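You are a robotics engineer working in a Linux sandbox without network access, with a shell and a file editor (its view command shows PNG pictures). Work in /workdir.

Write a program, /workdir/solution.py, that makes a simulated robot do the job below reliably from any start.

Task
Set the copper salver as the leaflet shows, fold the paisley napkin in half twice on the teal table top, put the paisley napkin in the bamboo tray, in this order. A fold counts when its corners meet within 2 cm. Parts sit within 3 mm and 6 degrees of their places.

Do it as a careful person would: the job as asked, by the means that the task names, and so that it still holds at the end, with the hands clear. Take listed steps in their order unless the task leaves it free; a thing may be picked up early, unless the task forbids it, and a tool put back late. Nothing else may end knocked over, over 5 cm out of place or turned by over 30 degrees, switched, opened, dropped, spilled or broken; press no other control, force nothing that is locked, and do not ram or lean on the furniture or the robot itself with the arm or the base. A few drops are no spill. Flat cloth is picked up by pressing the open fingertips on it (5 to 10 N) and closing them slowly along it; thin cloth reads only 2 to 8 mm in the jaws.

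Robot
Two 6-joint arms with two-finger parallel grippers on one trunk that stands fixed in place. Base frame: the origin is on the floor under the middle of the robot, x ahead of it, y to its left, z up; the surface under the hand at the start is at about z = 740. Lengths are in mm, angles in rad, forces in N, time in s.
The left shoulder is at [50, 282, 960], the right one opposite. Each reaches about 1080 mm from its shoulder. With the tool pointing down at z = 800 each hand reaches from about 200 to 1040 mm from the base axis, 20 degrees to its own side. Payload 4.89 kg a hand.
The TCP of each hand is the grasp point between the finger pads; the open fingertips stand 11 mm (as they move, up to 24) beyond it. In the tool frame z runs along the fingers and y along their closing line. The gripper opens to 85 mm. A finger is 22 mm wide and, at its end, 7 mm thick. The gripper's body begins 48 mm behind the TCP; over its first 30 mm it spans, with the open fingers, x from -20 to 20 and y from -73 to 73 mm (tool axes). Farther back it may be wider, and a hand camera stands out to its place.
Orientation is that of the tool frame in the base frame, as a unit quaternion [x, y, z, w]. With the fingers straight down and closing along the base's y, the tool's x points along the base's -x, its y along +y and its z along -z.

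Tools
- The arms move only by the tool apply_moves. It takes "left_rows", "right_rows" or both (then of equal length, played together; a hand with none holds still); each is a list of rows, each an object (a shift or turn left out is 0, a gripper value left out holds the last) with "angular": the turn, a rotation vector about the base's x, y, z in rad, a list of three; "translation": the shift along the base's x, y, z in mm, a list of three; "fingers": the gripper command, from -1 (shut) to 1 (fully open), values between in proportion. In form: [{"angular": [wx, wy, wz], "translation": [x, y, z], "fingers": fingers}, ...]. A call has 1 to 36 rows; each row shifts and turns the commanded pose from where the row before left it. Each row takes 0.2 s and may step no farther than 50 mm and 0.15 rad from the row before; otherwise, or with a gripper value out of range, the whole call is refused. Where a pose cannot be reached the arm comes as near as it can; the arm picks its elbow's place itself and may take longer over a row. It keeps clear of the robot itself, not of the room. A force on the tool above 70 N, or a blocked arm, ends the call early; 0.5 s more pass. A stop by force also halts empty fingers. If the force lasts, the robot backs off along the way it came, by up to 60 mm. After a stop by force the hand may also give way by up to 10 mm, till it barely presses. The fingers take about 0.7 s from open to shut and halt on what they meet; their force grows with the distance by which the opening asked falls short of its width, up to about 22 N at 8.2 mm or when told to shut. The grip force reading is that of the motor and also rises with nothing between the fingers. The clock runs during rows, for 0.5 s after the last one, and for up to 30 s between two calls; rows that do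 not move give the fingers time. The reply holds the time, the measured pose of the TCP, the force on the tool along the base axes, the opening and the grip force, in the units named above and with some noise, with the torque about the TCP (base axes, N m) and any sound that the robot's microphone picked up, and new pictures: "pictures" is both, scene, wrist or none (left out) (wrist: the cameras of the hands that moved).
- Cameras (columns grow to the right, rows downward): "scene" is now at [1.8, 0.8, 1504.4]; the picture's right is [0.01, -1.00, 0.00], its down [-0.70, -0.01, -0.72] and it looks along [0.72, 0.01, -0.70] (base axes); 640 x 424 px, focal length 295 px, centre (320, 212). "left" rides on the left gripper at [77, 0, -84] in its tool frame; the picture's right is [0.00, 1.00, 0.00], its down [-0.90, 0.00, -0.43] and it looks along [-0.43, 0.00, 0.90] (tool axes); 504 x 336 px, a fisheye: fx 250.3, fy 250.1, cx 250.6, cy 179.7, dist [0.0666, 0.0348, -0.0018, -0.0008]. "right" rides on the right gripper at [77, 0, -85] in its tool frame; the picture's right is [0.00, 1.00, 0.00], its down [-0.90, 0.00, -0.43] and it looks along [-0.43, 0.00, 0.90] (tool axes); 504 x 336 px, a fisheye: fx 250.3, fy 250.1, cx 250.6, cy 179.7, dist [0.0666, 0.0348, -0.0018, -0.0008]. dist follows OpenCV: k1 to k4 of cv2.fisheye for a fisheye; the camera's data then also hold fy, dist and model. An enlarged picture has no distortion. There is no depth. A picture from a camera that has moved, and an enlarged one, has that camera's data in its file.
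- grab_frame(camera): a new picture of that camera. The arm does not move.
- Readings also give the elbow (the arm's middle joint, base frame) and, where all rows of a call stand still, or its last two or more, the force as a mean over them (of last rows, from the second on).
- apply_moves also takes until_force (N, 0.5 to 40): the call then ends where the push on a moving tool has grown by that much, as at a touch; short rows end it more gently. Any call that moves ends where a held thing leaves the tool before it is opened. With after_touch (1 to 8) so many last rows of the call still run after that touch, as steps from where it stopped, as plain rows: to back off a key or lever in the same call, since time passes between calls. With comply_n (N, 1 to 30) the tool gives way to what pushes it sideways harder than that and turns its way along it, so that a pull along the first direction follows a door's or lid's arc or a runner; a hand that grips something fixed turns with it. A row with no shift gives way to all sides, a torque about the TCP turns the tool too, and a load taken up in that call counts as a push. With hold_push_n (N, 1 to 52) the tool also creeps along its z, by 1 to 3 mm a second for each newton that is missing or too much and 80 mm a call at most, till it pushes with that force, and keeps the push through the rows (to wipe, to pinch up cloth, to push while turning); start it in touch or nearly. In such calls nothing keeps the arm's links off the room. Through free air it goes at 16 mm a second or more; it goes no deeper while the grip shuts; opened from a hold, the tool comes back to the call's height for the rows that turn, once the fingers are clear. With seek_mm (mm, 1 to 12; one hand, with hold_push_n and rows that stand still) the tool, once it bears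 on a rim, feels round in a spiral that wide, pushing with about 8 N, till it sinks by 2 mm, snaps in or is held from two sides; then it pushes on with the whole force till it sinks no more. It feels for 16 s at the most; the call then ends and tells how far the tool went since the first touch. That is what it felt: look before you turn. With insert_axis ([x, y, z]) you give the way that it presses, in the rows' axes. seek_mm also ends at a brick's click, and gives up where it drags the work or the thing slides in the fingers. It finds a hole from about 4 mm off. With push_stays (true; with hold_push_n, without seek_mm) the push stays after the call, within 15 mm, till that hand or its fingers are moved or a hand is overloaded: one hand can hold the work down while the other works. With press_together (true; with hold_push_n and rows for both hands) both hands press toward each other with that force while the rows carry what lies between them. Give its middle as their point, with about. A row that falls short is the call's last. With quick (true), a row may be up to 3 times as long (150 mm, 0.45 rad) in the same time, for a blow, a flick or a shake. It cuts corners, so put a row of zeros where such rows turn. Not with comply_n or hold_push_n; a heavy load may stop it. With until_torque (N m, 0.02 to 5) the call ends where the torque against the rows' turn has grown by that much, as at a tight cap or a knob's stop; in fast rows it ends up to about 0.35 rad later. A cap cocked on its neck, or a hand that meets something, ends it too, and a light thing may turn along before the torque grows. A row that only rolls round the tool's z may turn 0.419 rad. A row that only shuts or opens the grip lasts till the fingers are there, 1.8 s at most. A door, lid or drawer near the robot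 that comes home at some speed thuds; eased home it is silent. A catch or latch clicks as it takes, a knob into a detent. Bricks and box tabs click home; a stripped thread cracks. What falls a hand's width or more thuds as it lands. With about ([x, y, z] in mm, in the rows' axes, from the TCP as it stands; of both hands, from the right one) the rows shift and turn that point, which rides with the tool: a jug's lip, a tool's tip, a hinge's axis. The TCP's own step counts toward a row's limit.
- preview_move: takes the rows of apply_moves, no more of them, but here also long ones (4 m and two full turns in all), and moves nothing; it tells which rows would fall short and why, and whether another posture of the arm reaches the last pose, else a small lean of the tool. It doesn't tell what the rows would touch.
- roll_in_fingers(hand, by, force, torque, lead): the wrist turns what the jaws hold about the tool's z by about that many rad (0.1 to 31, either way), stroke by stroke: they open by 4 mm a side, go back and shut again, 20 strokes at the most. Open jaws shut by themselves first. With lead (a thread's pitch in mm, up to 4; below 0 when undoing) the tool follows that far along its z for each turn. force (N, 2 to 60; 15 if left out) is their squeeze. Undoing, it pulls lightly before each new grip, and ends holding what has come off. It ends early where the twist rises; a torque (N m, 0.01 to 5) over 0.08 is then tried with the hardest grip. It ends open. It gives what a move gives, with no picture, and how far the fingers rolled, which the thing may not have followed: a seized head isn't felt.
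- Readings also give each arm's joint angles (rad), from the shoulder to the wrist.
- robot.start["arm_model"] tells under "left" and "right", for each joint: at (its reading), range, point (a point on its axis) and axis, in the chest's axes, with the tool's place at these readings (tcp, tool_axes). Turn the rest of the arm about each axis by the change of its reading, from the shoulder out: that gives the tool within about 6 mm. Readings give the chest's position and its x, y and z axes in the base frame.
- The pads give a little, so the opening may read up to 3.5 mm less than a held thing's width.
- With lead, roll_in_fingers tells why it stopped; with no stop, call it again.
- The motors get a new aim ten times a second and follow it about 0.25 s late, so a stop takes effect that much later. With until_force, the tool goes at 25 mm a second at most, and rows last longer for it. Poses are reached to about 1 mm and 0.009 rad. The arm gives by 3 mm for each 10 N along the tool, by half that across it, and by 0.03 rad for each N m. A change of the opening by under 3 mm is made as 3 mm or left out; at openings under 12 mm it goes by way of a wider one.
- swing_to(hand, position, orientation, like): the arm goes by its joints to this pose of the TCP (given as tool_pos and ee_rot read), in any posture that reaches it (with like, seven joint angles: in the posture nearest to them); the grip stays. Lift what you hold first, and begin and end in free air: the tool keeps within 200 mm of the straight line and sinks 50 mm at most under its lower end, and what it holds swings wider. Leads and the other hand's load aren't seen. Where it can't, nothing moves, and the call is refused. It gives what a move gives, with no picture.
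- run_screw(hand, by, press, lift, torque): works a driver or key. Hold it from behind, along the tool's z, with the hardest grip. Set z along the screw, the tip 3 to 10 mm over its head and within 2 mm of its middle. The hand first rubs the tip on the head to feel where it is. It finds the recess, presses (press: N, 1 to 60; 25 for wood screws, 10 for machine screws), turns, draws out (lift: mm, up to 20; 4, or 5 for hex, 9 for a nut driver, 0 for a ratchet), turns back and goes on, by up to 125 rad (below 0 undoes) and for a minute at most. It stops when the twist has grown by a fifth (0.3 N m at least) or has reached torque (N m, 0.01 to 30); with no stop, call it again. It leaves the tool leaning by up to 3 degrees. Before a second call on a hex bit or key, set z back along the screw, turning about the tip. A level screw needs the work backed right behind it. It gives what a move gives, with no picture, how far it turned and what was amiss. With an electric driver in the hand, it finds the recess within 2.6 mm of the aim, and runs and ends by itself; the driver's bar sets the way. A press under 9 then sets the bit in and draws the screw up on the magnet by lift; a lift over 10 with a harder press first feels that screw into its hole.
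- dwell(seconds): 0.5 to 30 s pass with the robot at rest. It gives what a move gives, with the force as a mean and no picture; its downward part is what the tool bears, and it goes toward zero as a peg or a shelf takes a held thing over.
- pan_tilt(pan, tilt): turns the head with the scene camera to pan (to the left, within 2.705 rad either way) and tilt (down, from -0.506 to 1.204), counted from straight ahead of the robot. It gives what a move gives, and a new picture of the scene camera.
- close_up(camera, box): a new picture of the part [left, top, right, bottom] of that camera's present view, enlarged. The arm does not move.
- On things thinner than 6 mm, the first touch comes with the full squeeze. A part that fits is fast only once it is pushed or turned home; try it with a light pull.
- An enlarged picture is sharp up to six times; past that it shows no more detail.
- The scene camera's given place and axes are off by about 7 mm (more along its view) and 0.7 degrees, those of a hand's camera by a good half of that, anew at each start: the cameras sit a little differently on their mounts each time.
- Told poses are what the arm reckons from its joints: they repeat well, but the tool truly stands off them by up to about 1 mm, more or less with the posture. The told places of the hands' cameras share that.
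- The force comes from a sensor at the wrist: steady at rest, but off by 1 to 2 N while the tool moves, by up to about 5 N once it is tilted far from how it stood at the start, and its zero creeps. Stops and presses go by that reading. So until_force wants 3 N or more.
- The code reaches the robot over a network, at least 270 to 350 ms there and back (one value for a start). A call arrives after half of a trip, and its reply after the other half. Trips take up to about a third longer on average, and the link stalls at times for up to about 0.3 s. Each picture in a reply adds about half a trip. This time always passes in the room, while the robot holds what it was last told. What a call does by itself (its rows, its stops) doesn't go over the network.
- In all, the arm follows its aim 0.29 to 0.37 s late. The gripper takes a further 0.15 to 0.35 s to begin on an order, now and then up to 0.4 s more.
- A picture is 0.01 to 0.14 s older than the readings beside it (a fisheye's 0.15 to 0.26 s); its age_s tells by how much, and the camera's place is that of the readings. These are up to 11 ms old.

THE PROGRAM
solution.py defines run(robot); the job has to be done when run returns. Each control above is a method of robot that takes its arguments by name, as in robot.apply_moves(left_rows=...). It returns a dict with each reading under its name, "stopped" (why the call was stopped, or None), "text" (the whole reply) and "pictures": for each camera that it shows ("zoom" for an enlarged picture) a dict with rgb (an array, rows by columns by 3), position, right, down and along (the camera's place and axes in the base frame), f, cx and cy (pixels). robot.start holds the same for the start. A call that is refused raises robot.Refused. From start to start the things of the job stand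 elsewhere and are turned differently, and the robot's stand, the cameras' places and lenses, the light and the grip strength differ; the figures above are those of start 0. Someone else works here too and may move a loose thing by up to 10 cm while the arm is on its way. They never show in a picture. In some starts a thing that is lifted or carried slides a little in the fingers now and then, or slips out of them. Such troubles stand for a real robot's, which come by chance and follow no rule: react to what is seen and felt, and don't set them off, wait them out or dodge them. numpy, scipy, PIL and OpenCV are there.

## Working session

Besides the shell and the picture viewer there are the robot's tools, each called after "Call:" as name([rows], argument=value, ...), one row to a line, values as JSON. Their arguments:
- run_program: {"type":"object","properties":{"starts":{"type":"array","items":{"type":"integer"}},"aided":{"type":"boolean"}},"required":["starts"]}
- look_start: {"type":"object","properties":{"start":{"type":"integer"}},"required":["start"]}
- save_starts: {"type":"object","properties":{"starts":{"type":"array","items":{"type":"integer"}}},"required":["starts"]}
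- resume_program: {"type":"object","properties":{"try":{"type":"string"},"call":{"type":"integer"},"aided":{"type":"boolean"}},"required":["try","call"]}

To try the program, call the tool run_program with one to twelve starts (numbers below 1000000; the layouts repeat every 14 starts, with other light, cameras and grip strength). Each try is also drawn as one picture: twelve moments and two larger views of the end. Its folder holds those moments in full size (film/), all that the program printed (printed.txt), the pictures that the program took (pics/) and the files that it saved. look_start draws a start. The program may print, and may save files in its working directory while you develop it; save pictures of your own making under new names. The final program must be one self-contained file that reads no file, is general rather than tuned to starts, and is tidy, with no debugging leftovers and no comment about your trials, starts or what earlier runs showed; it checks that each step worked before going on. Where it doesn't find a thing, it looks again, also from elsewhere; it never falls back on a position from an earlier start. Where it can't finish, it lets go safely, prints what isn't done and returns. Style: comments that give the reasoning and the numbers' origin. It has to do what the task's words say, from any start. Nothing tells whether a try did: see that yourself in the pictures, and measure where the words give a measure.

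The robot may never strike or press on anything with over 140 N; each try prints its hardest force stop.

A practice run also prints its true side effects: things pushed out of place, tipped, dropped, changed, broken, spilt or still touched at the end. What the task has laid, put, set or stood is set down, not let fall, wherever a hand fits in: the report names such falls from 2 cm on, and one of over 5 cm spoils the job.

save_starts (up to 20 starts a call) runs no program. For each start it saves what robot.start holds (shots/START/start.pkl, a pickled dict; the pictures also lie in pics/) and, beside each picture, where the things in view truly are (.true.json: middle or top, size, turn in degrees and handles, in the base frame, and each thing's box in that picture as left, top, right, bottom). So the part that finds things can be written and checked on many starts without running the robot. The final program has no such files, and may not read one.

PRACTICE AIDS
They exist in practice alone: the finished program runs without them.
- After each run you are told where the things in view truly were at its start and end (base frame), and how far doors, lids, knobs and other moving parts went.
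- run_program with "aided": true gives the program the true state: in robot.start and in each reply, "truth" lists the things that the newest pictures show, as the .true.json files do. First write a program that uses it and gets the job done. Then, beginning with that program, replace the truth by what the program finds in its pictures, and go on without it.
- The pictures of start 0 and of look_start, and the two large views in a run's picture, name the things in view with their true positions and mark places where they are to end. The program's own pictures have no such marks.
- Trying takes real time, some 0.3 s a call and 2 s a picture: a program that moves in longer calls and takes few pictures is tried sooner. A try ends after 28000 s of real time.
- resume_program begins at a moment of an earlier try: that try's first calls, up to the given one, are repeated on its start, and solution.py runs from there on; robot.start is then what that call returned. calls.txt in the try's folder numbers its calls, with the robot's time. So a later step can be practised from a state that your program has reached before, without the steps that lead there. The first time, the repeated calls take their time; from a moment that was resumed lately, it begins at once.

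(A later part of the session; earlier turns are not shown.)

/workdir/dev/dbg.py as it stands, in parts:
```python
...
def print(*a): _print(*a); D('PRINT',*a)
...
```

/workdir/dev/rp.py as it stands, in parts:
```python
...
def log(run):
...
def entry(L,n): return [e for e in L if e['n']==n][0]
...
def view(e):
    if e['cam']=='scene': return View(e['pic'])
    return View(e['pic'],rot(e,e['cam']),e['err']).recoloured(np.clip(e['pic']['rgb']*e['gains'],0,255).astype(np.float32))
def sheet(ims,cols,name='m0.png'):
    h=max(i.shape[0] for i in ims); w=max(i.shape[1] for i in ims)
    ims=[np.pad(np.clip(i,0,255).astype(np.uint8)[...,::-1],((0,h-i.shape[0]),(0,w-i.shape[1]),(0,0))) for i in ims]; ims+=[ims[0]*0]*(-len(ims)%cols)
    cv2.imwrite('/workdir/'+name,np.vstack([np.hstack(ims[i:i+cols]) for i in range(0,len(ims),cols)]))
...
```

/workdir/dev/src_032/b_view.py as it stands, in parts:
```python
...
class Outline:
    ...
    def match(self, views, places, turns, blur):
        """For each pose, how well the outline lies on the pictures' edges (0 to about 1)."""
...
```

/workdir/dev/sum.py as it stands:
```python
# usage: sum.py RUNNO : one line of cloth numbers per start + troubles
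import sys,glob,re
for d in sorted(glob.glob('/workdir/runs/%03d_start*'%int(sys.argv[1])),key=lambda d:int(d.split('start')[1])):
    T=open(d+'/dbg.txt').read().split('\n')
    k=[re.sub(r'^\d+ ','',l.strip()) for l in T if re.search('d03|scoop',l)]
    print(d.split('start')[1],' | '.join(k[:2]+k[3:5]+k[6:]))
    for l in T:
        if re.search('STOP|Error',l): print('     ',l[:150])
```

Call:
run_program(starts=[82,83,84,85,86,87,88,89,90,91,92,93])

```text
start 82: the program ran to its end; ended at 622 s after 288 calls; force stops 0; side effects: none; picture: runs/042_start82/film.png
truly, at the start (base frame, mm): glass holder middle [813.0, 332.0, 760.0], turned 154.0 degrees; guest glass middle [792.0, 436.0, 780.0], turned 169.0 degrees; glass holder middle [735.0, 219.0, 760.0], turned 89.0 degrees; guest glass middle [645.0, 157.0, 780.0], turned -143.0 degrees; sugar pot middle [738.0, 95.0, 760.0], turned 10.0 degrees; sugar pot lid middle [688.0, 311.0, 755.0], turned 112.0 degrees; paisley napkin middle [854.0, -165.0, 740.0], its own corners [[674.0, 9.0, 741.0], [683.0, -334.0, 741.0], [1025.0, -332.0, 741.0], [1016.0, 11.0, 741.0]], 100% lying open; teal table top top [963.0, -150.0, 740.0], turned -90.0 degrees; guest basket top [831.0, -522.0, 745.0], turned -110.0 degrees; bamboo tray middle [831.0, -522.0, 754.0], turned -110.0 degrees
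truly, at the end (base frame, mm): glass holder middle [847.0, 216.0, 764.0], turned -91.0 degrees; guest glass middle [847.0, 225.0, 794.0], turned 154.0 degrees; glass holder middle [847.0, 126.0, 764.0], turned -91.0 degrees; guest glass middle [848.0, 136.0, 794.0], turned -143.0 degrees; sugar pot middle [915.0, 180.0, 764.0], turned 20.0 degrees; sugar pot lid middle [915.0, 179.0, 792.0], turned 103.0 degrees; paisley napkin middle [836.0, -523.0, 750.0], its own corners [[877.0, -632.0, 748.0], [870.0, -630.0, 747.0], [876.0, -632.0, 746.0], [880.0, -623.0, 749.0]], 27% lying open; teal table top top [963.0, -150.0, 740.0], turned -90.0 degrees; guest basket top [831.0, -522.0, 745.0], turned -110.0 degrees; bamboo tray middle [831.0, -522.0, 754.0], turned -110.0 degrees
Done: the salver is set and the napkin lies folded twice in the tray.

start 83: the program ran to its end; ended at 634 s after 298 calls; force stops 0; side effects: none; picture: runs/042_start83/film.png
truly, at the start (base frame, mm): glass holder middle [893.0, 524.0, 760.0], turned 155.0 degrees; guest glass middle [688.0, 351.0, 780.0], turned -88.0 degrees; glass holder middle [792.0, 409.0, 760.0], turned 171.0 degrees; guest glass middle [730.0, 264.0, 780.0], turned 105.0 degrees; sugar pot middle [788.0, 170.0, 760.0], turned -106.0 degrees; sugar pot lid middle [697.0, 166.0, 755.0], turned -118.0 degrees; paisley napkin middle [889.0, -87.0, 740.0], its own corners [[711.0, 89.0, 741.0], [717.0, -254.0, 741.0], [1058.0, -255.0, 741.0], [1052.0, 88.0, 741.0]], 100% lying open; teal table top top [1013.0, -50.0, 740.0], turned -90.0 degrees; guest basket top [930.0, -466.0, 745.0], turned -95.0 degrees; copper salver middle [928.0, 280.0, 746.0], turned -90.0 degrees
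truly, at the end (base frame, mm): glass holder middle [897.0, 314.0, 764.0], turned -90.0 degrees; guest glass middle [898.0, 324.0, 794.0], turned -94.0 degrees; glass holder middle [898.0, 224.0, 764.0], turned -88.0 degrees; guest glass middle [897.0, 234.0, 794.0], turned 106.0 degrees; sugar pot middle [964.0, 280.0, 764.0], turned -96.0 degrees; sugar pot lid middle [964.0, 280.0, 792.0], turned -108.0 degrees; paisley napkin middle [932.0, -459.0, 749.0], its own corners [[1005.0, -552.0, 748.0], [1003.0, -547.0, 747.0], [1006.0, -548.0, 746.0], [1007.0, -538.0, 749.0]], 27% lying open; teal table top top [1013.0, -50.0, 740.0], turned -90.0 degrees; guest basket top [930.0, -466.0, 745.0], turned -95.0 degrees
Again: the lid is no longer where it was seen
Done: the salver is set and the napkin lies folded twice in the tray.

start 84: the program ran to its end; ended at 599 s after 284 calls; force stops 0; side effects: none; picture: runs/042_start84/film.png
truly, at the start (base frame, mm): glass holder middle [730.0, 412.0, 760.0], turned 16.0 degrees; guest glass middle [853.0, 381.0, 780.0], turned 100.0 degrees; glass holder middle [740.0, 170.0, 760.0], turned 85.0 degrees; guest glass middle [657.0, 194.0, 780.0], turned -88.0 degrees; sugar pot middle [726.0, 67.0, 760.0], turned 111.0 degrees; sugar pot lid middle [628.0, 111.0, 755.0], turned 106.0 degrees; paisley napkin middle [830.0, -179.0, 740.0], its own corners [[651.0, -4.0, 741.0], [658.0, -347.0, 741.0], [1000.0, -347.0, 741.0], [993.0, -3.0, 741.0]], 100% lying open; teal table top top [963.0, -150.0, 740.0], turned -90.0 degrees; guest basket top [866.0, -507.0, 745.0], turned -89.0 degrees; copper salver middle [878.0, 180.0, 746.0], turned -90.0 degrees
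truly, at the end (base frame, mm): glass holder middle [847.0, 215.0, 764.0], turned -92.0 degrees; guest glass middle [847.0, 225.0, 794.0], turned 90.0 degrees; glass holder middle [848.0, 126.0, 764.0], turned -89.0 degrees; guest glass middle [848.0, 135.0, 794.0], turned -88.0 degrees; sugar pot middle [914.0, 180.0, 764.0], turned 121.0 degrees; sugar pot lid middle [915.0, 180.0, 792.0], turned 117.0 degrees; paisley napkin middle [873.0, -507.0, 748.0], its own corners [[949.0, -599.0, 748.0], [950.0, -595.0, 747.0], [945.0, -594.0, 746.0], [935.0, -591.0, 750.0]], 27% lying open; teal table top top [963.0, -150.0, 740.0], turned -90.0 degrees; guest basket top [866.0, -507.0, 745.0], turned -89.0 degrees
Done: the salver is set and the napkin lies folded twice in the tray.

start 85: the program ran to its end; ended at 661 s after 318 calls; force stops 0; side effects: none; picture: runs/042_start85/film.png
truly, at the start (base frame, mm): glass holder middle [898.0, 386.0, 760.0], turned 142.0 degrees; guest glass middle [674.0, 375.0, 780.0], turned -159.0 degrees; glass holder middle [738.0, 134.0, 760.0], turned 89.0 degrees; guest glass middle [645.0, 181.0, 780.0], turned 70.0 degrees; sugar pot middle [747.0, 46.0, 760.0], turned -88.0 degrees; sugar pot lid middle [646.0, 69.0, 755.0], turned -104.0 degrees; paisley napkin middle [814.0, -178.0, 740.0], its own corners [[626.0, -13.0, 741.0], [652.0, -355.0, 741.0], [993.0, -336.0, 741.0], [966.0, 5.0, 741.0]], 100% lying open; teal table top top [963.0, -150.0, 740.0], turned -90.0 degrees; guest basket top [765.0, -528.0, 745.0], turned -79.0 degrees; bamboo tray middle [765.0, -528.0, 754.0], turned -79.0 degrees; copper salver middle [878.0, 180.0, 746.0], turned -90.0 degrees
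truly, at the end (base frame, mm): glass holder middle [847.0, 215.0, 764.0], turned -91.0 degrees; guest glass middle [848.0, 225.0, 794.0], turned -174.0 degrees; glass holder middle [847.0, 125.0, 764.0], turned -90.0 degrees; guest glass middle [847.0, 135.0, 794.0], turned 70.0 degrees; sugar pot middle [915.0, 180.0, 764.0], turned -71.0 degrees; sugar pot lid middle [916.0, 179.0, 792.0], turned -89.0 degrees; paisley napkin middle [769.0, -525.0, 749.0], its own corners [[865.0, -595.0, 748.0], [861.0, -591.0, 747.0], [863.0, -591.0, 746.0], [860.0, -583.0, 749.0]], 27% lying open; teal table top top [963.0, -150.0, 740.0], turned -90.0 degrees; guest basket top [765.0, -528.0, 745.0], turned -79.0 degrees; bamboo tray middle [765.0, -528.0, 754.0], turned -79.0 degrees
Again: the glass holder does not sit as it should
Done: the salver is set and the napkin lies folded twice in the tray.

start 86: the program ran to its end; ended at 908 s after 398 calls; force stops 0; side effects: none; picture: runs/042_start86/film.png
truly, at the start (base frame, mm): glass holder middle [760.0, 402.0, 760.0], turned 39.0 degrees; guest glass middle [638.0, 257.0, 780.0], turned 109.0 degrees; glass holder middle [730.0, 264.0, 760.0], turned 115.0 degrees; guest glass middle [718.0, 495.0, 780.0], turned 66.0 degrees; sugar pot middle [729.0, 101.0, 760.0], turned -82.0 degrees; sugar pot lid middle [637.0, 122.0, 755.0], turned -25.0 degrees; paisley napkin middle [826.0, -108.0, 740.0], its own corners [[644.0, 64.0, 741.0], [658.0, -280.0, 741.0], [999.0, -272.0, 741.0], [985.0, 71.0, 741.0]], 100% lying open; teal table top top [963.0, -100.0, 740.0], turned -90.0 degrees; guest basket top [911.0, -446.0, 745.0], turned -105.0 degrees; copper salver middle [878.0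, 230.0, 746.0], turned -90.0 degrees
truly, at the end (base frame, mm): glass holder middle [847.0, 264.0, 764.0], turned -90.0 degrees; guest glass middle [848.0, 184.0, 794.0], turned 105.0 degrees; glass holder middle [847.0, 175.0, 764.0], turned -91.0 degrees; guest glass middle [847.0, 274.0, 794.0], turned 45.0 degrees; sugar pot middle [915.0, 230.0, 764.0], turned -73.0 degrees; sugar pot lid middle [916.0, 230.0, 792.0], turned -16.0 degrees; paisley napkin middle [914.0, -445.0, 749.0], its own corners [[969.0, -550.0, 748.0], [970.0, -545.0, 747.0], [971.0, -546.0, 746.0], [971.0, -537.0, 750.0]], 27% lying open; teal table top top [963.0, -100.0, 740.0], turned -90.0 degrees; guest basket top [911.0, -446.0, 745.0], turned -105.0 degrees
Again: a move was refused: 1.2776470588235291 is not a number from -1 to 1
Again: a move was refused: 1.2847058823529411 is not a number from -1 to 1
Done: the salver is set and the napkin lies folded twice in the tray.

start 87: the program ran to its end; ended at 640 s after 296 calls; force stops 0; side effects: none; picture: runs/042_start87/film.png
truly, at the start (base frame, mm): glass holder middle [829.0, 556.0, 760.0], turned -104.0 degrees; guest glass middle [721.0, 548.0, 780.0], turned -74.0 degrees; glass holder middle [794.0, 395.0, 760.0], turned 116.0 degrees; guest glass middle [685.0, 387.0, 780.0], turned -90.0 degrees; sugar pot middle [790.0, 289.0, 760.0], turned -95.0 degrees; sugar pot lid middle [687.0, 315.0, 755.0], turned -89.0 degrees; paisley napkin middle [902.0, 22.0, 740.0], its own corners [[716.0, 190.0, 741.0], [738.0, -153.0, 741.0], [1079.0, -139.0, 741.0], [1057.0, 204.0, 741.0]], 100% lying open; teal table top top [1013.0, 50.0, 740.0], turned -90.0 degrees; guest basket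 top [794.0, -310.0, 745.0], turned -93.0 degrees; bamboo tray middle [794.0, -310.0, 754.0], turned -93.0 degrees
truly, at the end (base frame, mm): glass holder middle [898.0, 416.0, 764.0], turned -90.0 degrees; guest glass middle [898.0, 425.0, 794.0], turned -88.0 degrees; glass holder middle [898.0, 325.0, 764.0], turned -86.0 degrees; guest glass middle [898.0, 334.0, 794.0], turned -102.0 degrees; sugar pot middle [965.0, 380.0, 764.0], turned -89.0 degrees; sugar pot lid middle [966.0, 379.0, 792.0], turned -84.0 degrees; paisley napkin middle [796.0, -303.0, 749.0], its own corners [[872.0, -393.0, 748.0], [872.0, -389.0, 747.0], [874.0, -391.0, 746.0], [873.0, -376.0, 749.0]], 27% lying open; teal table top top [1013.0, 50.0, 740.0], turned -90.0 degrees; guest basket top [794.0, -310.0, 745.0], turned -93.0 degrees
Done: the salver is set and the napkin lies folded twice in the tray.

start 88: the program ran to its end; ended at 607 s after 284 calls; force stops 0; side effects: none; picture: runs/042_start88/film.png
truly, at the start (base frame, mm): glass holder middle [809.0, 417.0, 760.0], turned -174.0 degrees; guest glass middle [634.0, 338.0, 780.0], turned -35.0 degrees; glass holder middle [749.0, 235.0, 760.0], turned 101.0 degrees; guest glass middle [668.0, 218.0, 780.0], turned -112.0 degrees; sugar pot middle [744.0, 107.0, 760.0], turned 123.0 degrees; sugar pot lid middle [642.0, 70.0, 755.0], turned -75.0 degrees; paisley napkin middle [855.0, -157.0, 740.0], its own corners [[676.0, 18.0, 741.0], [684.0, -325.0, 741.0], [1025.0, -325.0, 741.0], [1018.0, 19.0, 741.0]], 100% lying open; teal table top top [963.0, -150.0, 740.0], turned -90.0 degrees; guest basket top [893.0, -513.0, 745.0], turned -103.0 degrees; copper salver middle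 [878.0, 180.0, 746.0], turned -90.0 degrees; bamboo tray middle [893.0, -513.0, 754.0], turned -103.0 degrees
truly, at the end (base frame, mm): glass holder middle [847.0, 215.0, 764.0], turned -91.0 degrees; guest glass middle [848.0, 225.0, 794.0], turned -44.0 degrees; glass holder middle [847.0, 125.0, 764.0], turned -90.0 degrees; guest glass middle [848.0, 135.0, 794.0], turned -116.0 degrees; sugar pot middle [915.0, 180.0, 764.0], turned 127.0 degrees; sugar pot lid middle [916.0, 180.0, 792.0], turned -60.0 degrees; paisley napkin middle [890.0, -505.0, 751.0], its own corners [[944.0, -610.0, 746.0], [934.0, -595.0, 747.0], [924.0, -589.0, 746.0], [948.0, -587.0, 747.0]], 26% lying open; teal table top top [963.0, -150.0, 740.0], turned -90.0 degrees; guest basket top [893.0, -513.0, 745.0], turned -103.0 degrees
Done: the salver is set and the napkin lies folded twice in the tray.

start 89: the program ran to its end; ended at 758 s after 366 calls; force stops 0; side effects: none; picture: runs/042_start89/film.png
truly, at the start (base frame, mm): glass holder middle [881.0, 468.0, 760.0], turned 50.0 degrees; guest glass middle [641.0, 350.0, 780.0], turned -92.0 degrees; glass holder middle [733.0, 305.0, 760.0], turned 88.0 degrees; guest glass middle [659.0, 516.0, 780.0], turned 135.0 degrees; sugar pot middle [742.0, 187.0, 760.0], turned -117.0 degrees; sugar pot lid middle [635.0, 200.0, 755.0], turned -88.0 degrees; paisley napkin middle [858.0, -87.0, 740.0], its own corners [[676.0, 85.0, 741.0], [690.0, -259.0, 741.0], [1031.0, -251.0, 741.0], [1017.0, 92.0, 741.0]], 100% lying open; teal table top top [963.0, -50.0, 740.0], turned -90.0 degrees; guest basket top [783.0, -419.0, 745.0], turned -91.0 degrees; bamboo tray middle [783.0, -419.0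, 754.0], turned -91.0 degrees; copper salver middle [878.0, 280.0, 746.0], turned -90.0 degrees
truly, at the end (base frame, mm): glass holder middle [847.0, 315.0, 764.0], turned -91.0 degrees; guest glass middle [845.0, 234.0, 794.0], turned -107.0 degrees; glass holder middle [845.0, 224.0, 764.0], turned -91.0 degrees; guest glass middle [847.0, 324.0, 794.0], turned 115.0 degrees; sugar pot middle [914.0, 279.0, 764.0], turned -112.0 degrees; sugar pot lid middle [915.0, 278.0, 792.0], turned -77.0 degrees; paisley napkin middle [787.0, -415.0, 749.0], its own corners [[867.0, -501.0, 748.0], [860.0, -501.0, 747.0], [865.0, -502.0, 746.0], [864.0, -491.0, 749.0]], 26% lying open; teal table top top [963.0, -50.0, 740.0], turned -90.0 degrees; guest basket top [783.0, -419.0, 745.0], turned -91.0 degrees; bamboo tray middle [783.0, -419.0, 754.0], turned -91.0 degrees
Again: the glass does not go into its seat
Done: the salver is set and the napkin lies folded twice in the tray.

start 90: the program ran to its end; ended at 649 s after 300 calls; force stops 0; side effects: none; picture: runs/042_start90/film.png
truly, at the start (base frame, mm): glass holder middle [686.0, 448.0, 760.0], turned 107.0 degrees; guest glass middle [783.0, 547.0, 780.0], turned 114.0 degrees; glass holder middle [751.0, 348.0, 760.0], turned 87.0 degrees; guest glass middle [631.0, 284.0, 780.0], turned -144.0 degrees; sugar pot middle [748.0, 164.0, 760.0], turned -95.0 degrees; sugar pot lid middle [658.0, 193.0, 755.0], turned -97.0 degrees; paisley napkin middle [788.0, -70.0, 740.0], its own corners [[606.0, 102.0, 741.0], [620.0, -241.0, 741.0], [961.0, -235.0, 741.0], [947.0, 109.0, 741.0]], 100% lying open; teal table top top [963.0, -50.0, 740.0], turned -90.0 degrees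; guest basket top [875.0, -435.0, 745.0], turned -82.0 degrees; bamboo tray middle [875.0, -435.0, 754.0], turned -82.0 degrees; copper salver middle [878.0, 280.0, 746.0], turned -90.0 degrees
truly, at the end (base frame, mm): glass holder middle [847.0, 315.0, 764.0], turned -93.0 degrees; guest glass middle [847.0, 324.0, 794.0], turned 93.0 degrees; glass holder middle [846.0, 225.0, 764.0], turned -91.0 degrees; guest glass middle [847.0, 235.0, 794.0], turned -148.0 degrees; sugar pot middle [914.0, 280.0, 764.0], turned -85.0 degrees; sugar pot lid middle [914.0, 279.0, 792.0], turned -87.0 degrees; paisley napkin middle [875.0, -429.0, 749.0], its own corners [[967.0, -503.0, 748.0], [964.0, -499.0, 747.0], [967.0, -499.0, 746.0], [965.0, -487.0, 749.0]], 27% lying open; teal table top top [963.0, -50.0, 740.0], turned -90.0 degrees; guest basket top [875.0, -435.0, 745.0], turned -82.0 degrees
Again: the glass holder is no longer where it was seen
Done: the salver is set and the napkin lies folded twice in the tray.

start 91: the program ran to its end; ended at 622 s after 288 calls; force stops 0; side effects: none; picture: runs/042_start91/film.png
truly, at the start (base frame, mm): glass holder middle [840.0, 344.0, 760.0], turned 57.0 degrees; guest glass middle [735.0, 287.0, 780.0], turned 101.0 degrees; glass holder middle [782.0, 180.0, 760.0], turned 93.0 degrees; guest glass middle [703.0, 195.0, 780.0], turned 4.0 degrees; sugar pot middle [795.0, 90.0, 760.0], turned -89.0 degrees; sugar pot lid middle [706.0, 84.0, 755.0], turned 101.0 degrees; paisley napkin middle [853.0, -172.0, 740.0], its own corners [[674.0, 3.0, 741.0], [682.0, -341.0, 741.0], [1023.0, -339.0, 741.0], [1015.0, 4.0, 741.0]], 100% lying open; teal table top top [1013.0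, -150.0, 740.0], turned -90.0 degrees; guest basket top [883.0, -508.0, 745.0], turned -93.0 degrees; copper salver middle [928.0, 180.0, 746.0], turned -90.0 degrees
truly, at the end (base frame, mm): glass holder middle [896.0, 215.0, 764.0], turned -90.0 degrees; guest glass middle [896.0, 225.0, 794.0], turned 96.0 degrees; glass holder middle [896.0, 126.0, 764.0], turned -90.0 degrees; guest glass middle [897.0, 135.0, 794.0], turned 4.0 degrees; sugar pot middle [962.0, 180.0, 764.0], turned -79.0 degrees; sugar pot lid middle [963.0, 181.0, 792.0], turned 112.0 degrees; paisley napkin middle [888.0, -504.0, 749.0], its own corners [[962.0, -595.0, 748.0], [960.0, -593.0, 747.0], [963.0, -593.0, 746.0], [959.0, -586.0, 749.0]], 27% lying open; teal table top top [1013.0, -150.0, 740.0], turned -90.0 degrees; guest basket top [883.0, -508.0, 745.0], turned -93.0 degrees
Done: the salver is set and the napkin lies folded twice in the tray.

start 92: the program ran to its end; ended at 634 s after 305 calls; force stops 0; side effects: none; picture: runs/042_start92/film.png
truly, at the start (base frame, mm): glass holder middle [850.0, 386.0, 760.0], turned 134.0 degrees; guest glass middle [683.0, 355.0, 780.0], turned -88.0 degrees; glass holder middle [695.0, 191.0, 760.0], turned 89.0 degrees; guest glass middle [713.0, 88.0, 780.0], turned -1.0 degrees; sugar pot middle [605.0, 250.0, 760.0], turned -120.0 degrees; sugar pot lid middle [637.0, 105.0, 755.0], turned -88.0 degrees; paisley napkin middle [840.0, -158.0, 740.0], its own corners [[664.0, 20.0, 741.0], [666.0, -324.0, 741.0], [1007.0, -328.0, 741.0], [1005.0, 15.0, 741.0]], 100% lying open; teal table top top [963.0, -150.0, 740.0], turned -90.0 degrees; guest basket top [871.0, -462.0, 745.0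], turned -90.0 degrees; copper salver middle [878.0, 180.0, 746.0], turned -90.0 degrees
truly, at the end (base frame, mm): glass holder middle [847.0, 216.0, 764.0], turned -92.0 degrees; guest glass middle [848.0, 226.0, 794.0], turned -98.0 degrees; glass holder middle [847.0, 127.0, 764.0], turned -91.0 degrees; guest glass middle [847.0, 136.0, 794.0], turned 3.0 degrees; sugar pot middle [915.0, 179.0, 764.0], turned -126.0 degrees; sugar pot lid middle [915.0, 180.0, 792.0], turned -68.0 degrees; paisley napkin middle [875.0, -460.0, 749.0], its own corners [[957.0, -546.0, 748.0], [957.0, -540.0, 747.0], [959.0, -540.0, 746.0], [952.0, -533.0, 750.0]], 27% lying open; teal table top top [963.0, -150.0, 740.0], turned -90.0 degrees; guest basket top [871.0, -462.0, 745.0], turned -90.0 degrees
Again: the lid slipped out of the fingers
Done: the salver is set and the napkin lies folded twice in the tray.

start 93: the program ran to its end; ended at 611 s after 287 calls; force stops 0; side effects: none; picture: runs/042_start93/film.png
truly, at the start (base frame, mm): glass holder middle [867.0, 338.0, 760.0], turned 56.0 degrees; guest glass middle [669.0, 267.0, 780.0], turned -84.0 degrees; glass holder middle [750.0, 181.0, 760.0], turned 92.0 degrees; guest glass middle [653.0, 358.0, 780.0], turned 156.0 degrees; sugar pot middle [649.0, 180.0, 760.0], turned -82.0 degrees; sugar pot lid middle [650.0, 65.0, 755.0], turned 54.0 degrees; paisley napkin middle [851.0, -175.0, 740.0], its own corners [[683.0, 11.0, 741.0], [670.0, -333.0, 741.0], [1011.0, -353.0, 741.0], [1024.0, -9.0, 741.0]], 100% lying open; teal table top top [963.0, -150.0, 740.0], turned -90.0 degrees; guest basket top [839.0, -517.0, 745.0], turned -94.0 degrees; bamboo tray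 middle [839.0, -517.0, 754.0], turned -94.0 degrees; copper salver middle [878.0, 180.0, 746.0], turned -90.0 degrees
truly, at the end (base frame, mm): glass holder middle [847.0, 215.0, 764.0], turned -92.0 degrees; guest glass middle [848.0, 135.0, 794.0], turned -90.0 degrees; glass holder middle [847.0, 126.0, 764.0], turned -91.0 degrees; guest glass middle [848.0, 225.0, 794.0], turned 146.0 degrees; sugar pot middle [915.0, 179.0, 764.0], turned -82.0 degrees; sugar pot lid middle [916.0, 179.0, 792.0], turned 71.0 degrees; paisley napkin middle [844.0, -513.0, 749.0], its own corners [[915.0, -605.0, 748.0], [917.0, -601.0, 747.0], [919.0, -603.0, 746.0], [915.0, -592.0, 751.0]], 27% lying open; teal table top top [963.0, -150.0, 740.0], turned -90.0 degrees; guest basket top [839.0, -517.0, 745.0], turned -94.0 degrees; bamboo tray middle [839.0, -517.0, 754.0], turned -94.0 degrees
Done: the salver is set and the napkin lies folded twice in the tray.
```

```bash
cd /workdir; for s in 86 88; do echo == $s; sed -n '/brink/,$p' runs/042_start$s/dbg.txt | cut -c1-170; done
```

```text
== 86
brink 589.5
tray [912,-448]
220 seen [[55,63],[69,-278],[410,-273],[396,59]]
226 seen [[-24,91],[-13,-248],[328,-244],[317,97]]
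232 seen [[-26,89],[-14,-248],[327,-244],[315,96]]
238 seen [[-26,89],[-14,-248],[327,-244],[315,97]]
244 seen [[-26,89],[-14,-248],[327,-244],[315,97]]
250 seen [[-26,90],[-14,-248],[327,-244],[315,96]]
256 seen [[-25,89],[-14,-248],[327,-244],[316,96]]
262 seen [[-25,89],[-13,-248],[328,-244],[316,97]]
PRINT Again: a move was refused: 1.2776470588235291 is not a number from -1 to 1
264 seen [[-26,89],[-15,-249],[326,-244],[315,97]]
270 seen [[-25,89],[-14,-248],[327,-243],[316,96]]
276 seen [[-26,89],[-13,-248],[328,-244],[315,97]]
282 seen [[-25,90],[-13,-249],[328,-244],[316,96]]
288 seen [[-26,89],[-14,-248],[327,-243],[315,97]]
294 seen [[-25,89],[-13,-248],[328,-244],[316,97]]
300 seen [[-26,90],[-14,-248],[327,-243],[315,98]]
306 seen [[-26,89],[-13,-248],[328,-244],[315,97]]
PRINT Again: a move was refused: 1.2847058823529411 is not a number from -1 to 1
308 seen [[-25,89],[-15,-249],[326,-244],[316,96]]
314 seen [[-26,90],[-16,-249],[325,-246],[315,95]]
320 seen [[-26,90],[-16,-249],[325,-246],[315,95]]
326 seen [[-26,90],[-16,-249],[325,-245],[315,96]]
332 seen [[-26,89],[-22,-248],[319,-252],[315,89]]
336 scoop [1.6, 1.6]
338 far l [210,86] exp [1,-3] 1.6
339 far r [212,-254] exp [-1,-2] 1.6
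344 seen [[48,93],[46,-257],[213,-254],[213,89]]
   top [213,88] [210,-247]
350 seen [[17,9],[17,-155],[361,-172],[359,-6]]
356 seen [[-20,4],[-12,-162],[332,-165],[322,0]]
360 scoop [2.0, 2.3]
362 far l [222,-3] exp [6,-3] 2.
363 far r [220,-168] exp [-6,-3] 2.
368 seen [[52,7],[69,-169],[235,-165],[227,1]]
   top [216,-1] [228,-185]
tray [912,-448]
377 seen [[11,15],[9,-154],[184,-162],[179,19]]
383 seen [[-21,7],[-23,-165],[152,-173],[147,7]]
387 scoop [4.3]
393 seen [[224,-508],[380,-550],[440,-381],[271,-332]]
tray [912,-448]
PRINT Done: the salver is set and the napkin lies folded twice in the tray.
== 88
brink 588.5
tray [893,-514]
214 seen [[87,17],[96,-324],[437,-325],[428,4]]
220 seen [[-24,24],[-26,-315],[315,-323],[317,17]]
224 scoop [1.8, 2.1]
226 far l [214,17] exp [3,0] 1.8
227 far r [212,-323] exp [3,0] 1.8
232 seen [[53,23],[50,-326],[214,-324],[218,20]]
   top [218,18] [217,-317]
238 seen [[15,-60],[16,-226],[355,-243],[357,-78]]
244 seen [[-25,-41],[-15,-207],[324,-208],[318,-41]]
248 scoop [2.1, 2.1]
250 far l [217,-49] exp [5,-8] 2.1
251 far r [211,-215] exp [-7,-7] 2.1
256 seen [[50,-31],[58,-212],[224,-212],[224,-48]]
   top [210,-52] [214,-234]
tray [893,-514]
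265 seen [[12,-41],[16,-205],[194,-205],[178,-28]]
271 seen [[-19,-37],[-25,-209],[153,-215],[148,-38]]
275 scoop [3.8]
281 seen [[211,-580],[357,-608],[406,-431],[231,-402]]
tray [893,-514]
PRINT Done: the salver is set and the napkin lies folded twice in the tray.
```

```bash
cd /workdir; cat dev/rp.py dev/pm.py; ls runs/042_start88 runs/042_start88/film; ls runs/042_start88/pics | tail -40 | tr '\n' ' '
```

```text
# offline helpers for logs of the real program
import pickle,numpy as np,cv2,glob,time,os
for f in sorted(glob.glob('/workdir/src/*.py')): exec(open(f).read())
np.set_printoptions(precision=2,suppress=True,linewidth=200)
def thing(e,name):
    for t in e['truth'] or []:
        if t['name']==name: return t
def log(run):
    L=pickle.load(open('/workdir/runs/%s/log.pkl'%os.path.basename(run),'rb'))
    for cam in ('left','right'):      # older logs have no gains
        es=[e for e in L if e['cam']==cam]; c=[e for e in es if 'calibrate' in e['tag']]
        if c and 'gains' not in c[0]:
            mid=np.array(thing(c[0],'paisley napkin')['own_corners']).mean(0)[:2]+[-75,70*SIDE[cam]]
            cr=ground_colour(View(c[0]['pic']).sample(level_grid(mid-50,mid+50,TABLE)))
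            for e in es: e['gains']=CREAM*cr[1]/cr
    return L
def entry(L,n): return [e for e in L if e['n']==n][0]
def rot(e,hand): return Rotation.from_quat(e['state'][hand+'_ee_rot']).as_matrix()
def view(e):
    if e['cam']=='scene': return View(e['pic'])
    return View(e['pic'],rot(e,e['cam']),e['err']).recoloured(np.clip(e['pic']['rgb']*e['gains'],0,255).astype(np.float32))
def sheet(ims,cols,name='m0.png'):
    h=max(i.shape[0] for i in ims); w=max(i.shape[1] for i in ims)
    ims=[np.pad(np.clip(i,0,255).astype(np.uint8)[...,::-1],((0,h-i.shape[0]),(0,w-i.shape[1]),(0,0))) for i in ims]; ims+=[ims[0]*0]*(-len(ims)%cols)
    cv2.imwrite('/workdir/'+name,np.vstack([np.hstack(ims[i:i+cols]) for i in range(0,len(ims),cols)]))
import json
def pic(run,n):
    f=glob.glob('/workdir/runs/%s/pics/%03d_*.png'%(run,n))[0]; d=json.load(open(f[:-3]+'json')); d['rgb']=cv2.imread(f)[...,::-1].copy(); return d
# usage: pm.py cols width run/pic ... -> m0.png (montage of saved pictures)
import sys,cv2,numpy as np,glob
cols,w=int(sys.argv[1]),int(sys.argv[2]); ims=[]
for a in sys.argv[3:]:
    r,n=a.split(':')
    for k in n.split(','):
        f=glob.glob('/workdir/runs/%s/pics/%03d_*.png'%(r,int(k)))[0]; im=cv2.imread(f)
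        im=cv2.resize(im,(w,int(w*im.shape[0]/im.shape[1])),interpolation=cv2.INTER_AREA)
        cv2.putText(im,r[-2:]+':'+k,(4,16),0,0.55,(0,0,255),2); ims.append(im)
h=max(i.shape[0] for i in ims); ims=[np.pad(i,((0,h-i.shape[0]),(0,0),(0,0))) for i in ims]; ims+=[ims[0]*0]*(-len(ims)%cols)
cv2.imwrite('/workdir/m0.png',np.vstack([np.hstack(ims[i:i+cols]) for i in range(0,len(ims),cols)]))
runs/042_start88:
calls.txt
dbg.txt
film
film.png
log.pkl
pics
printed.txt
solution.py

runs/042_start88/film:
00_0s.png
01_22s.png
02_58s.png
03_83s.png
04_108s.png
05_143s.png
06_194s.png
07_249s.png
08_310s.png
09_377s.png
10_498s.png
11_607s.png
239_right.json 239_right.png 242_right.json 242_right.png 244_right.json 244_right.png 246_right.json 246_right.png 248_right.json 248_right.png 250_zoom.json 250_zoom.png 257_zoom.json 257_zoom.png 264_zoom.json 264_zoom.png 265_zoom.json 265_zoom.png 271_zoom.json 271_zoom.png 277_zoom.json 277_zoom.png 284_zoom.json 284_zoom.png 291_zoom.json 291_zoom.png 292_zoom.json 292_zoom.png 297_zoom.json 297_zoom.png 299_right.json 299_right.png 307_zoom.json 307_zoom.png 314_zoom.json 314_zoom.png 325_zoom.json 325_zoom.png 327_right.json 327_right.png 
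```

```bash
cd /workdir; python3 - <<'E'
exec(open('dev/rp.py').read())
L=log('042_start88'); ims=[]
for n in (232,244,256,265,271,281):
    e=entry(L,n); im=e['pic']['rgb']; im=cv2.resize(im,(500,int(500*im.shape[0]/im.shape[1])),interpolation=cv2.INTER_AREA); ims.append(im)
sheet(ims,3)
E
```

```text
(no output)
```

View /workdir/m0.png

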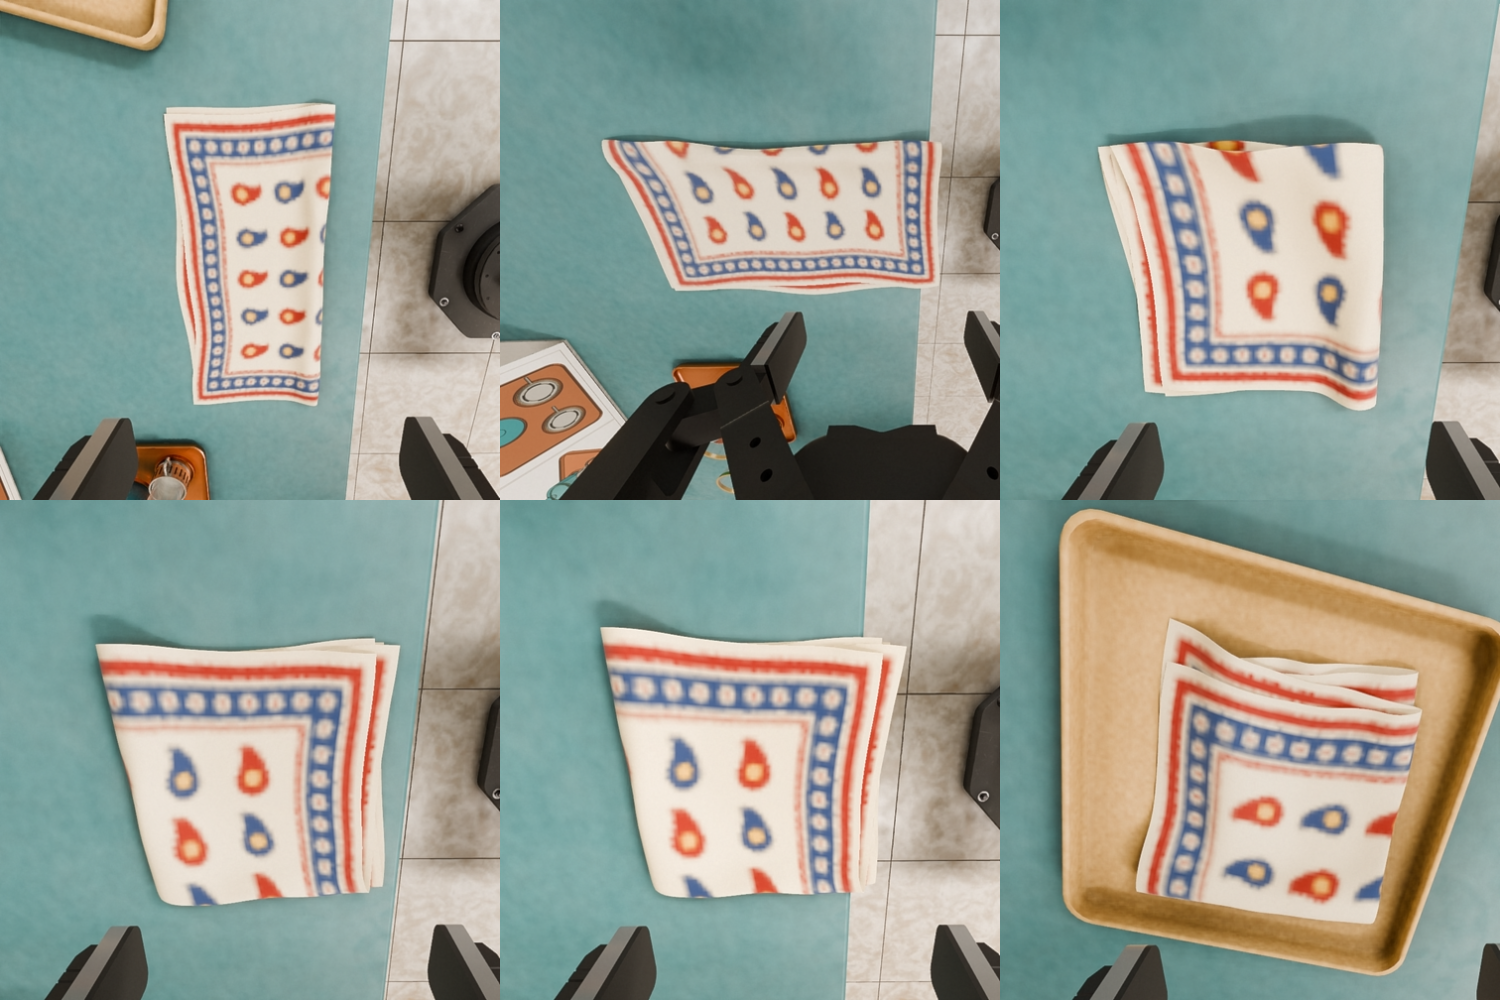

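```bash
cd /workdir; for r in 39 40 41; do python3 dev/sum.py $r | cut -c1-260; done; echo; for d in runs/042_*; do echo $d $(grep -E 'scoop|top ' $d/dbg.txt | sed 's/^[0-9]* //' | tr '\n' ' ') $(grep 'far l' $d/dbg.txt | tail -1); done
```

```text
62 scoop [1.7, 1.7] | d03 [-2,-5] d12 [-23,-2] | scoop [2.8, 2.0] | d03 [-1,-3] d12 [6,-25] d32 [-1,0] MAX 26 | scoop [4.5] | d03 [-3,-3] d12 [-23,-7] d32 [0,3] MAX 25
64 scoop [1.6, 1.6] | d03 [1,-4] d12 [-17,0] | scoop [2.3, 2.0] | d03 [0,1] d12 [2,-17] d32 [-1,0] MAX 18 | scoop [4.0] | d03 [1,-3] d12 [-14,-2] d32 [1,2] MAX 16
      94 STOP stopped in row 3 (right hand): the held thing left the tool; the commanded pose is now the lay_in_tray/turn_left/drag/withdraw/move/play
65 scoop [1.4, 1.4] | d03 [0,-5] d12 [-20,-2] | scoop [2.9, 2.9] | d03 [0,-1] d12 [4,-19] d32 [-11,5] MAX 28 | scoop [4.0] | d03 [-1,0] d12 [-18,-4] d32 [6,12] MAX 29
66 scoop [1.6, 2.0] | d03 [2,-2] d12 [-11,2] | scoop [2.0, 2.0] | d03 [3,3] d12 [-1,-10] d32 [-10,2] MAX 16 | scoop [4.4] | d03 [3,-7] d12 [-9,-2] d32 [1,11] MAX 17
72 scoop [1.6, 2.0] | d03 [4,-4] d12 [-9,1] | d03 [0,3] d12 [-1,-9] | scoop [1.2, 2.4]
      89 STOP stopped in row 4 (left hand): the held thing left the tool; the commanded pose is now the  fold_again/fold/attempt/lay_over/follow/move/play
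73 scoop [1.6, 1.6] | d03 [-3,-2] d12 [-18,1] | scoop [1.9, 2.4] | d03 [2,-1] d12 [0,-18] d32 [-3,-1] MAX 18 | scoop [3.5] | d03 [-1,-6] d12 [-17,0] d32 [2,6] MAX 20
74 scoop [1.4, 1.4] | d03 [0,-6] d12 [-23,-4] | scoop [2.5, 2.2] | d03 [-1,2] d12 [6,-23] d32 [-4,2] MAX 29 | scoop [3.6] | d03 [-4,-5] d12 [-24,-1] d32 [10,6] MAX 35
75 scoop [2.0, 1.6] | d03 [1,-3] d12 [-15,0] | scoop [2.0, 2.0] | d03 [1,2] d12 [1,-15] d32 [-3,3] MAX 20 | scoop [4.0] | d03 [2,-4] d12 [-13,0] d32 [4,5] MAX 19
62 scoop [1.7, 1.7] | d03 [9,-2] d12 [-6,2] | scoop [2.8, 2.0] | d03 [10,4] d12 [-2,-4] d32 [6,-7] MAX 18 | scoop [3.9] | d03 [7,-13] d12 [-2,0] d32 [-8,-1] MAX 15
65 scoop [1.4, 1.4] | d03 [10,-3] d12 [-7,-1] | scoop [2.5, 2.5] | d03 [16,15] d12 [0,-5] d32 [-12,-12] MAX 24 | scoop [3.6] | d03 [14,-18] d12 [-4,-1] d32 [-11,15] MAX 25
66 scoop [1.6, 1.6] | d03 [10,-2] d12 [-4,2] | scoop [2.0, 2.3] | d03 [6,8] d12 [-1,-4] d32 [-5,-11] MAX 13 | scoop [4.4] | d03 [10,-7] d12 [-3,-2] d32 [-13,4] MAX 14
74 scoop [1.4, 1.4] | d03 [10,-2] d12 [-5,0] | scoop [2.2, 2.2] | d03 [3,11] d12 [0,-4] d32 [-2,-8] MAX 11 | scoop [3.6] | d03 [7,-11] d12 [-3,0] d32 [-5,8] MAX 13
76 scoop [2.0, 2.0] | d03 [15,-1] d12 [2,1] | scoop [2.4, 2.4] | d03 [7,16] d12 [-2,3] d32 [7,-12] MAX 18 | scoop [4.0] | d03 [14,-10] d12 [5,0] d32 [-9,-2] MAX 17
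77 scoop [2.0, 1.7] | d03 [11,-1] d12 [-1,1] | scoop [2.4, 2.4] | d03 [3,14] d12 [0,-1] d32 [1,-10] MAX 14 | scoop [3.7] | d03 [12,-8] d12 [0,-2] d32 [-9,2] MAX 14
78 scoop [2.0, 1.5] | d03 [18,-7] d12 [-8,-5] | scoop [2.5, 2.0] | d03 [0,19] d12 [6,-6] d32 [9,-16] MAX 19 | scoop [3.5] | d03 [18,-6] d12 [-7,-6] d32 [-18,-3] MAX 19
      92 STOP stopped in row 3 (right hand): the held thing left the tool; the commanded pose is now the lay_in_tray/turn_left/drag/withdraw/move/play
62 scoop [1.7, 1.7] | d03 [8,-1] d12 [-7,1] | scoop [2.0, 2.5] | d03 [9,6] d12 [-3,-4] d32 [0,-8] MAX 12 | scoop [3.9] | d03 [5,-9] d12 [-4,1] d32 [-7,2] MAX 10
65 scoop [2.2, 1.4] | d03 [10,-1] d12 [-4,2] | scoop [2.5, 2.5] | d03 [5,8] d12 [-1,-4] d32 [-1,-6] MAX 9 | scoop [3.6] | d03 [6,-9] d12 [-2,0] d32 [-4,5] MAX 11
78 scoop [1.5, 1.5] | d03 [7,-3] d12 [-11,0] | scoop [2.0, 2.0] | d03 [5,6] d12 [1,-11] d32 [-7,-3] MAX 14 | scoop [3.5] | d03 [6,-7] d12 [-9,-1] d32 [-2,9] MAX 13
79 scoop [1.6, 1.6] | d03 [2,0] d12 [-6,3] | scoop [1.9, 2.6] | d03 [11,3] d12 [-3,-6] d32 [-8,3] MAX 13 | scoop [3.8] | d03 [1,-13] d12 [-4,1] d32 [5,11] MAX 14
80 scoop [1.7, 1.7] | d03 [7,-3] d12 [-9,0] | scoop [2.0, 2.0] | d03 [7,7] d12 [1,-8] d32 [-5,-10] MAX 12 | scoop [4.0] | d03 [6,-10] d12 [-8,-3] d32 [-12,7] MAX 14
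81 scoop [1.6, 1.6] | d03 [9,-1] d12 [-5,2] | scoop [1.9, 1.9] | d03 [6,8] d12 [-1,-5] d32 [-6,-10] MAX 12 | scoop [3.5] | d03 [4,-11] d12 [-4,0] d32 [-8,12] MAX 15

runs/042_start82 scoop [1.6, 1.6] top [212,18] [202,-316] scoop [2.0, 2.0] top [213,-37] [230,-218] scoop [4.0] 254 far l [219,-40] exp [5,4] 2.
runs/042_start83 scoop [1.5, 1.5] top [206,85] [202,-248] scoop [2.1, 2.1] top [211,5] [228,-183] scoop [3.6] 264 far l [220,2] exp [7,5] 2.1
runs/042_start84 scoop [2.0, 2.0] top [220,0] [222,-335] scoop [2.4, 2.4] top [210,-48] [219,-220] scoop [4.0] 250 far l [213,-39] exp [-1,2] 2.
runs/042_start85 scoop [1.7, 1.7] top [213,1] [208,-333] scoop [2.3, 2.1] top [204,-31] [222,-217] scoop [4.0] 284 far l [212,-34] exp [1,7] 2.1
runs/042_start86 scoop [1.6, 1.6] top [213,88] [210,-247] scoop [2.0, 2.3] top [216,-1] [228,-185] scoop [4.3] 362 far l [222,-3] exp [6,-3] 2.
runs/042_start87 scoop [1.4, 1.4] top [205,210] [204,-125] scoop [2.2, 2.2] top [207,86] [230,-101] scoop [3.2] 258 far l [217,84] exp [9,0] 2.2
runs/042_start88 scoop [1.8, 2.1] top [218,18] [217,-317] scoop [2.1, 2.1] top [210,-52] [214,-234] scoop [3.8] 250 far l [217,-49] exp [5,-8] 2.1
runs/042_start89 scoop [1.5, 1.5] top [214,87] [203,-247] scoop [2.1, 2.1] top [207,9] [235,-176] scoop [3.6] 332 far l [217,7] exp [3,4] 2.1
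runs/042_start90 scoop [1.5, 1.5] top [207,99] [201,-234] scoop [2.0, 2.4] top [214,15] [232,-171] scoop [3.6] 266 far l [221,14] exp [6,3] 2.
runs/042_start91 scoop [1.6, 1.6] top [219,5] [211,-329] scoop [1.9, 1.9] top [205,-40] [220,-222] scoop [3.8] 254 far l [210,-41] exp [-2,3] 1.9
runs/042_start92 scoop [2.0, 1.5] top [219,44] [212,-290] scoop [2.4, 2.0] top [208,-40] [218,-221] scoop [3.6] 271 far l [212,-37] exp [-1,2] 2.
runs/042_start93 scoop [1.5, 1.9] top [218,-2] [213,-336] scoop [1.9, 2.3] top [211,-38] [224,-221] scoop [4.2] 253 far l [218,-39] exp [3,5] 1.9
```

```bash
cd /workdir; python3 - <<'E'
import glob,re
for d in sorted(glob.glob('runs/04[012]_*')+glob.glob('runs/039_*')):
    T=open(d+'/dbg.txt').read().split('\n'); seq=[];cur=[]
    for l in T:
        m=re.match(r'\d+ seen \[\[(-?\d+),(-?\d+)\],\[(-?\d+),',l)
        if m:
            a,b=int(m[1]),int(m[3])
            if a<8 and b<8: cur.append((a,b))
        if 'scoop' in l: seq.append(cur[:4]); cur=[]
    if any(len(c)>1 for c in seq): print(d[5:],seq)
E
```

```text
039_start62 [[(-24, -26)], [(-24, -14), (-27, -16)], [(-23, -22)]]
039_start72 [[(-25, -26)], [(-14, -29), (-13, -32)]]
039_start73 [[(-25, -24)], [(-25, -11), (-30, -17)], [(-24, -23)]]
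041_start62 [[(-24, -26)], [(-18, -13), (-20, -14)], [(-20, -23)]]
041_start78 [[(-25, -26)], [(-18, -14), (-20, -17)], [(-24, -19)]]
041_start80 [[(-23, -25)], [(-20, -9), (-22, -14)], [(-23, -19)]]
042_start85 [[(-26, -26)], [(-18, -13), (-21, -18)], [(-23, -22)]]
042_start86 [[(-24, -13), (-26, -14), (-26, -14), (-26, -14)], [(-20, -12)], [(-21, -23)]]
042_start87 [[(-26, -24)], [(-23, -9), (-26, -13)], [(-22, -23)]]
```

```bash
cd /workdir; grep -n -E 'PRINT|survey|STOP' runs/031_start52/dbg.txt | cut -c1-200 | sed -n 1,12p; python3 - <<'E'
exec(open('dev/rp.py').read())
L=log('031_start52'); 
print([(e['n'],e['tag'].split()[-1]) for e in L if 160<e['n']<200])
e=[e for e in L if e['n']>170][0]
for t in e['truth']:
    if 'glass' in t['name']: print(t)
ims=[np.clip(view(e).rgb,0,255) for e in L if 166<e['n']<190][:6]
sheet(ims,3)
E
sed -n 160,172p runs/031_start52/calls.txt | cut -c1-150
```

```text
4:26 survey lid [681.  286.6] None glass [700.  455.6] None glass [687.  371.6] None glass holder [771.  339.6] 92 glass holder [797.  559.6] -169 sugar pot [768.  258.6] None
8:PRINT Again: the sugar pot is no longer where it was seen
11:40 survey lid [681.  286.7] None glass [700.  456.7] None glass [687.  371.7] None glass holder [771.  340.7] 91 glass holder [797.  559.7] -168 sugar pot [806.  277.7] None
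26:68 survey lid [681.  287.6] None glass [700.  456.6] None glass holder [771.  340.6] 91 glass [687.  371.6] None glass holder [796.  559.6] -169
41:96 survey glass [700.  455.6] None glass [687.  371.6] None glass holder [771.  340.6] 91 glass holder [797.  559.6] -169
57:126 survey glass [700.  455.6] None glass [687.  371.6] None glass holder [797.  559.6] -169
73:156 survey glass [700.  456.5] None glass [687.  371.5] None
79:166 STOP stopped in row 5 (left hand): the held thing left the tool; the commanded pose is now the  set_all/set_part/put/carry/shift_held/move/play
80:PRINT Again: the glass slipped out of the fingers
107:208 survey glass [700.  456.5] None
142:268 survey
143:PRINT Again: no loose glass was found
[(163, 'take/recheck'), (170, 'survey/measure_salver'), (172, 'g/survey'), (174, 'g/survey'), (176, 'g/survey'), (178, 'g/survey'), (180, 'g/survey'), (182, 'g/survey'), (184, 'g/survey'), (186, 'survey/examine'), (188, 'survey/examine'), (190, 'survey/examine'), (192, 'survey/examine'), (194, 'survey/examine'), (196, 'survey/examine'), (198, 'survey/examine')]
{'name': 'glass holder', 'centre': [897.0, 416.0, 764.0], 'size': [71.0, 52.0, 40.0], 'yaw': -91.0, 'tilt': 0, 'foot_top_z': [744.0, 784.0]}
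{'name': 'guest glass', 'centre': [700.0, 456.0, 780.0], 'size': [54.0, 51.0, 80.0], 'yaw': 104.0, 'tilt': 0, 'foot_top_z': [740.0, 820.0]}
{'name': 'glass holder', 'centre': [897.0, 326.0, 764.0], 'size': [71.0, 52.0, 40.0], 'yaw': -90.0, 'tilt': 0, 'foot_top_z': [744.0, 784.0]}
{'name': 'guest glass', 'centre': [721.0, 308.0, 764.0], 'size': [54.0, 51.0, 80.0], 'yaw': -149.0, 'tilt': 87, 'foot_top_z': [728.0, 799.0]}
160 311.7 s close_up
161 313.4 s apply_moves
162 316.4 s apply_moves
163 316.8 s close_up
164 319.4 s apply_moves
165 321.0 s apply_moves
166 323.1 s apply_moves
167 325.7 s apply_moves
168 327.5 s apply_moves
169 330.9 s apply_moves
170 331.4 s grab_frame
171 334.6 s apply_moves
172 335.1 s grab_frame
```

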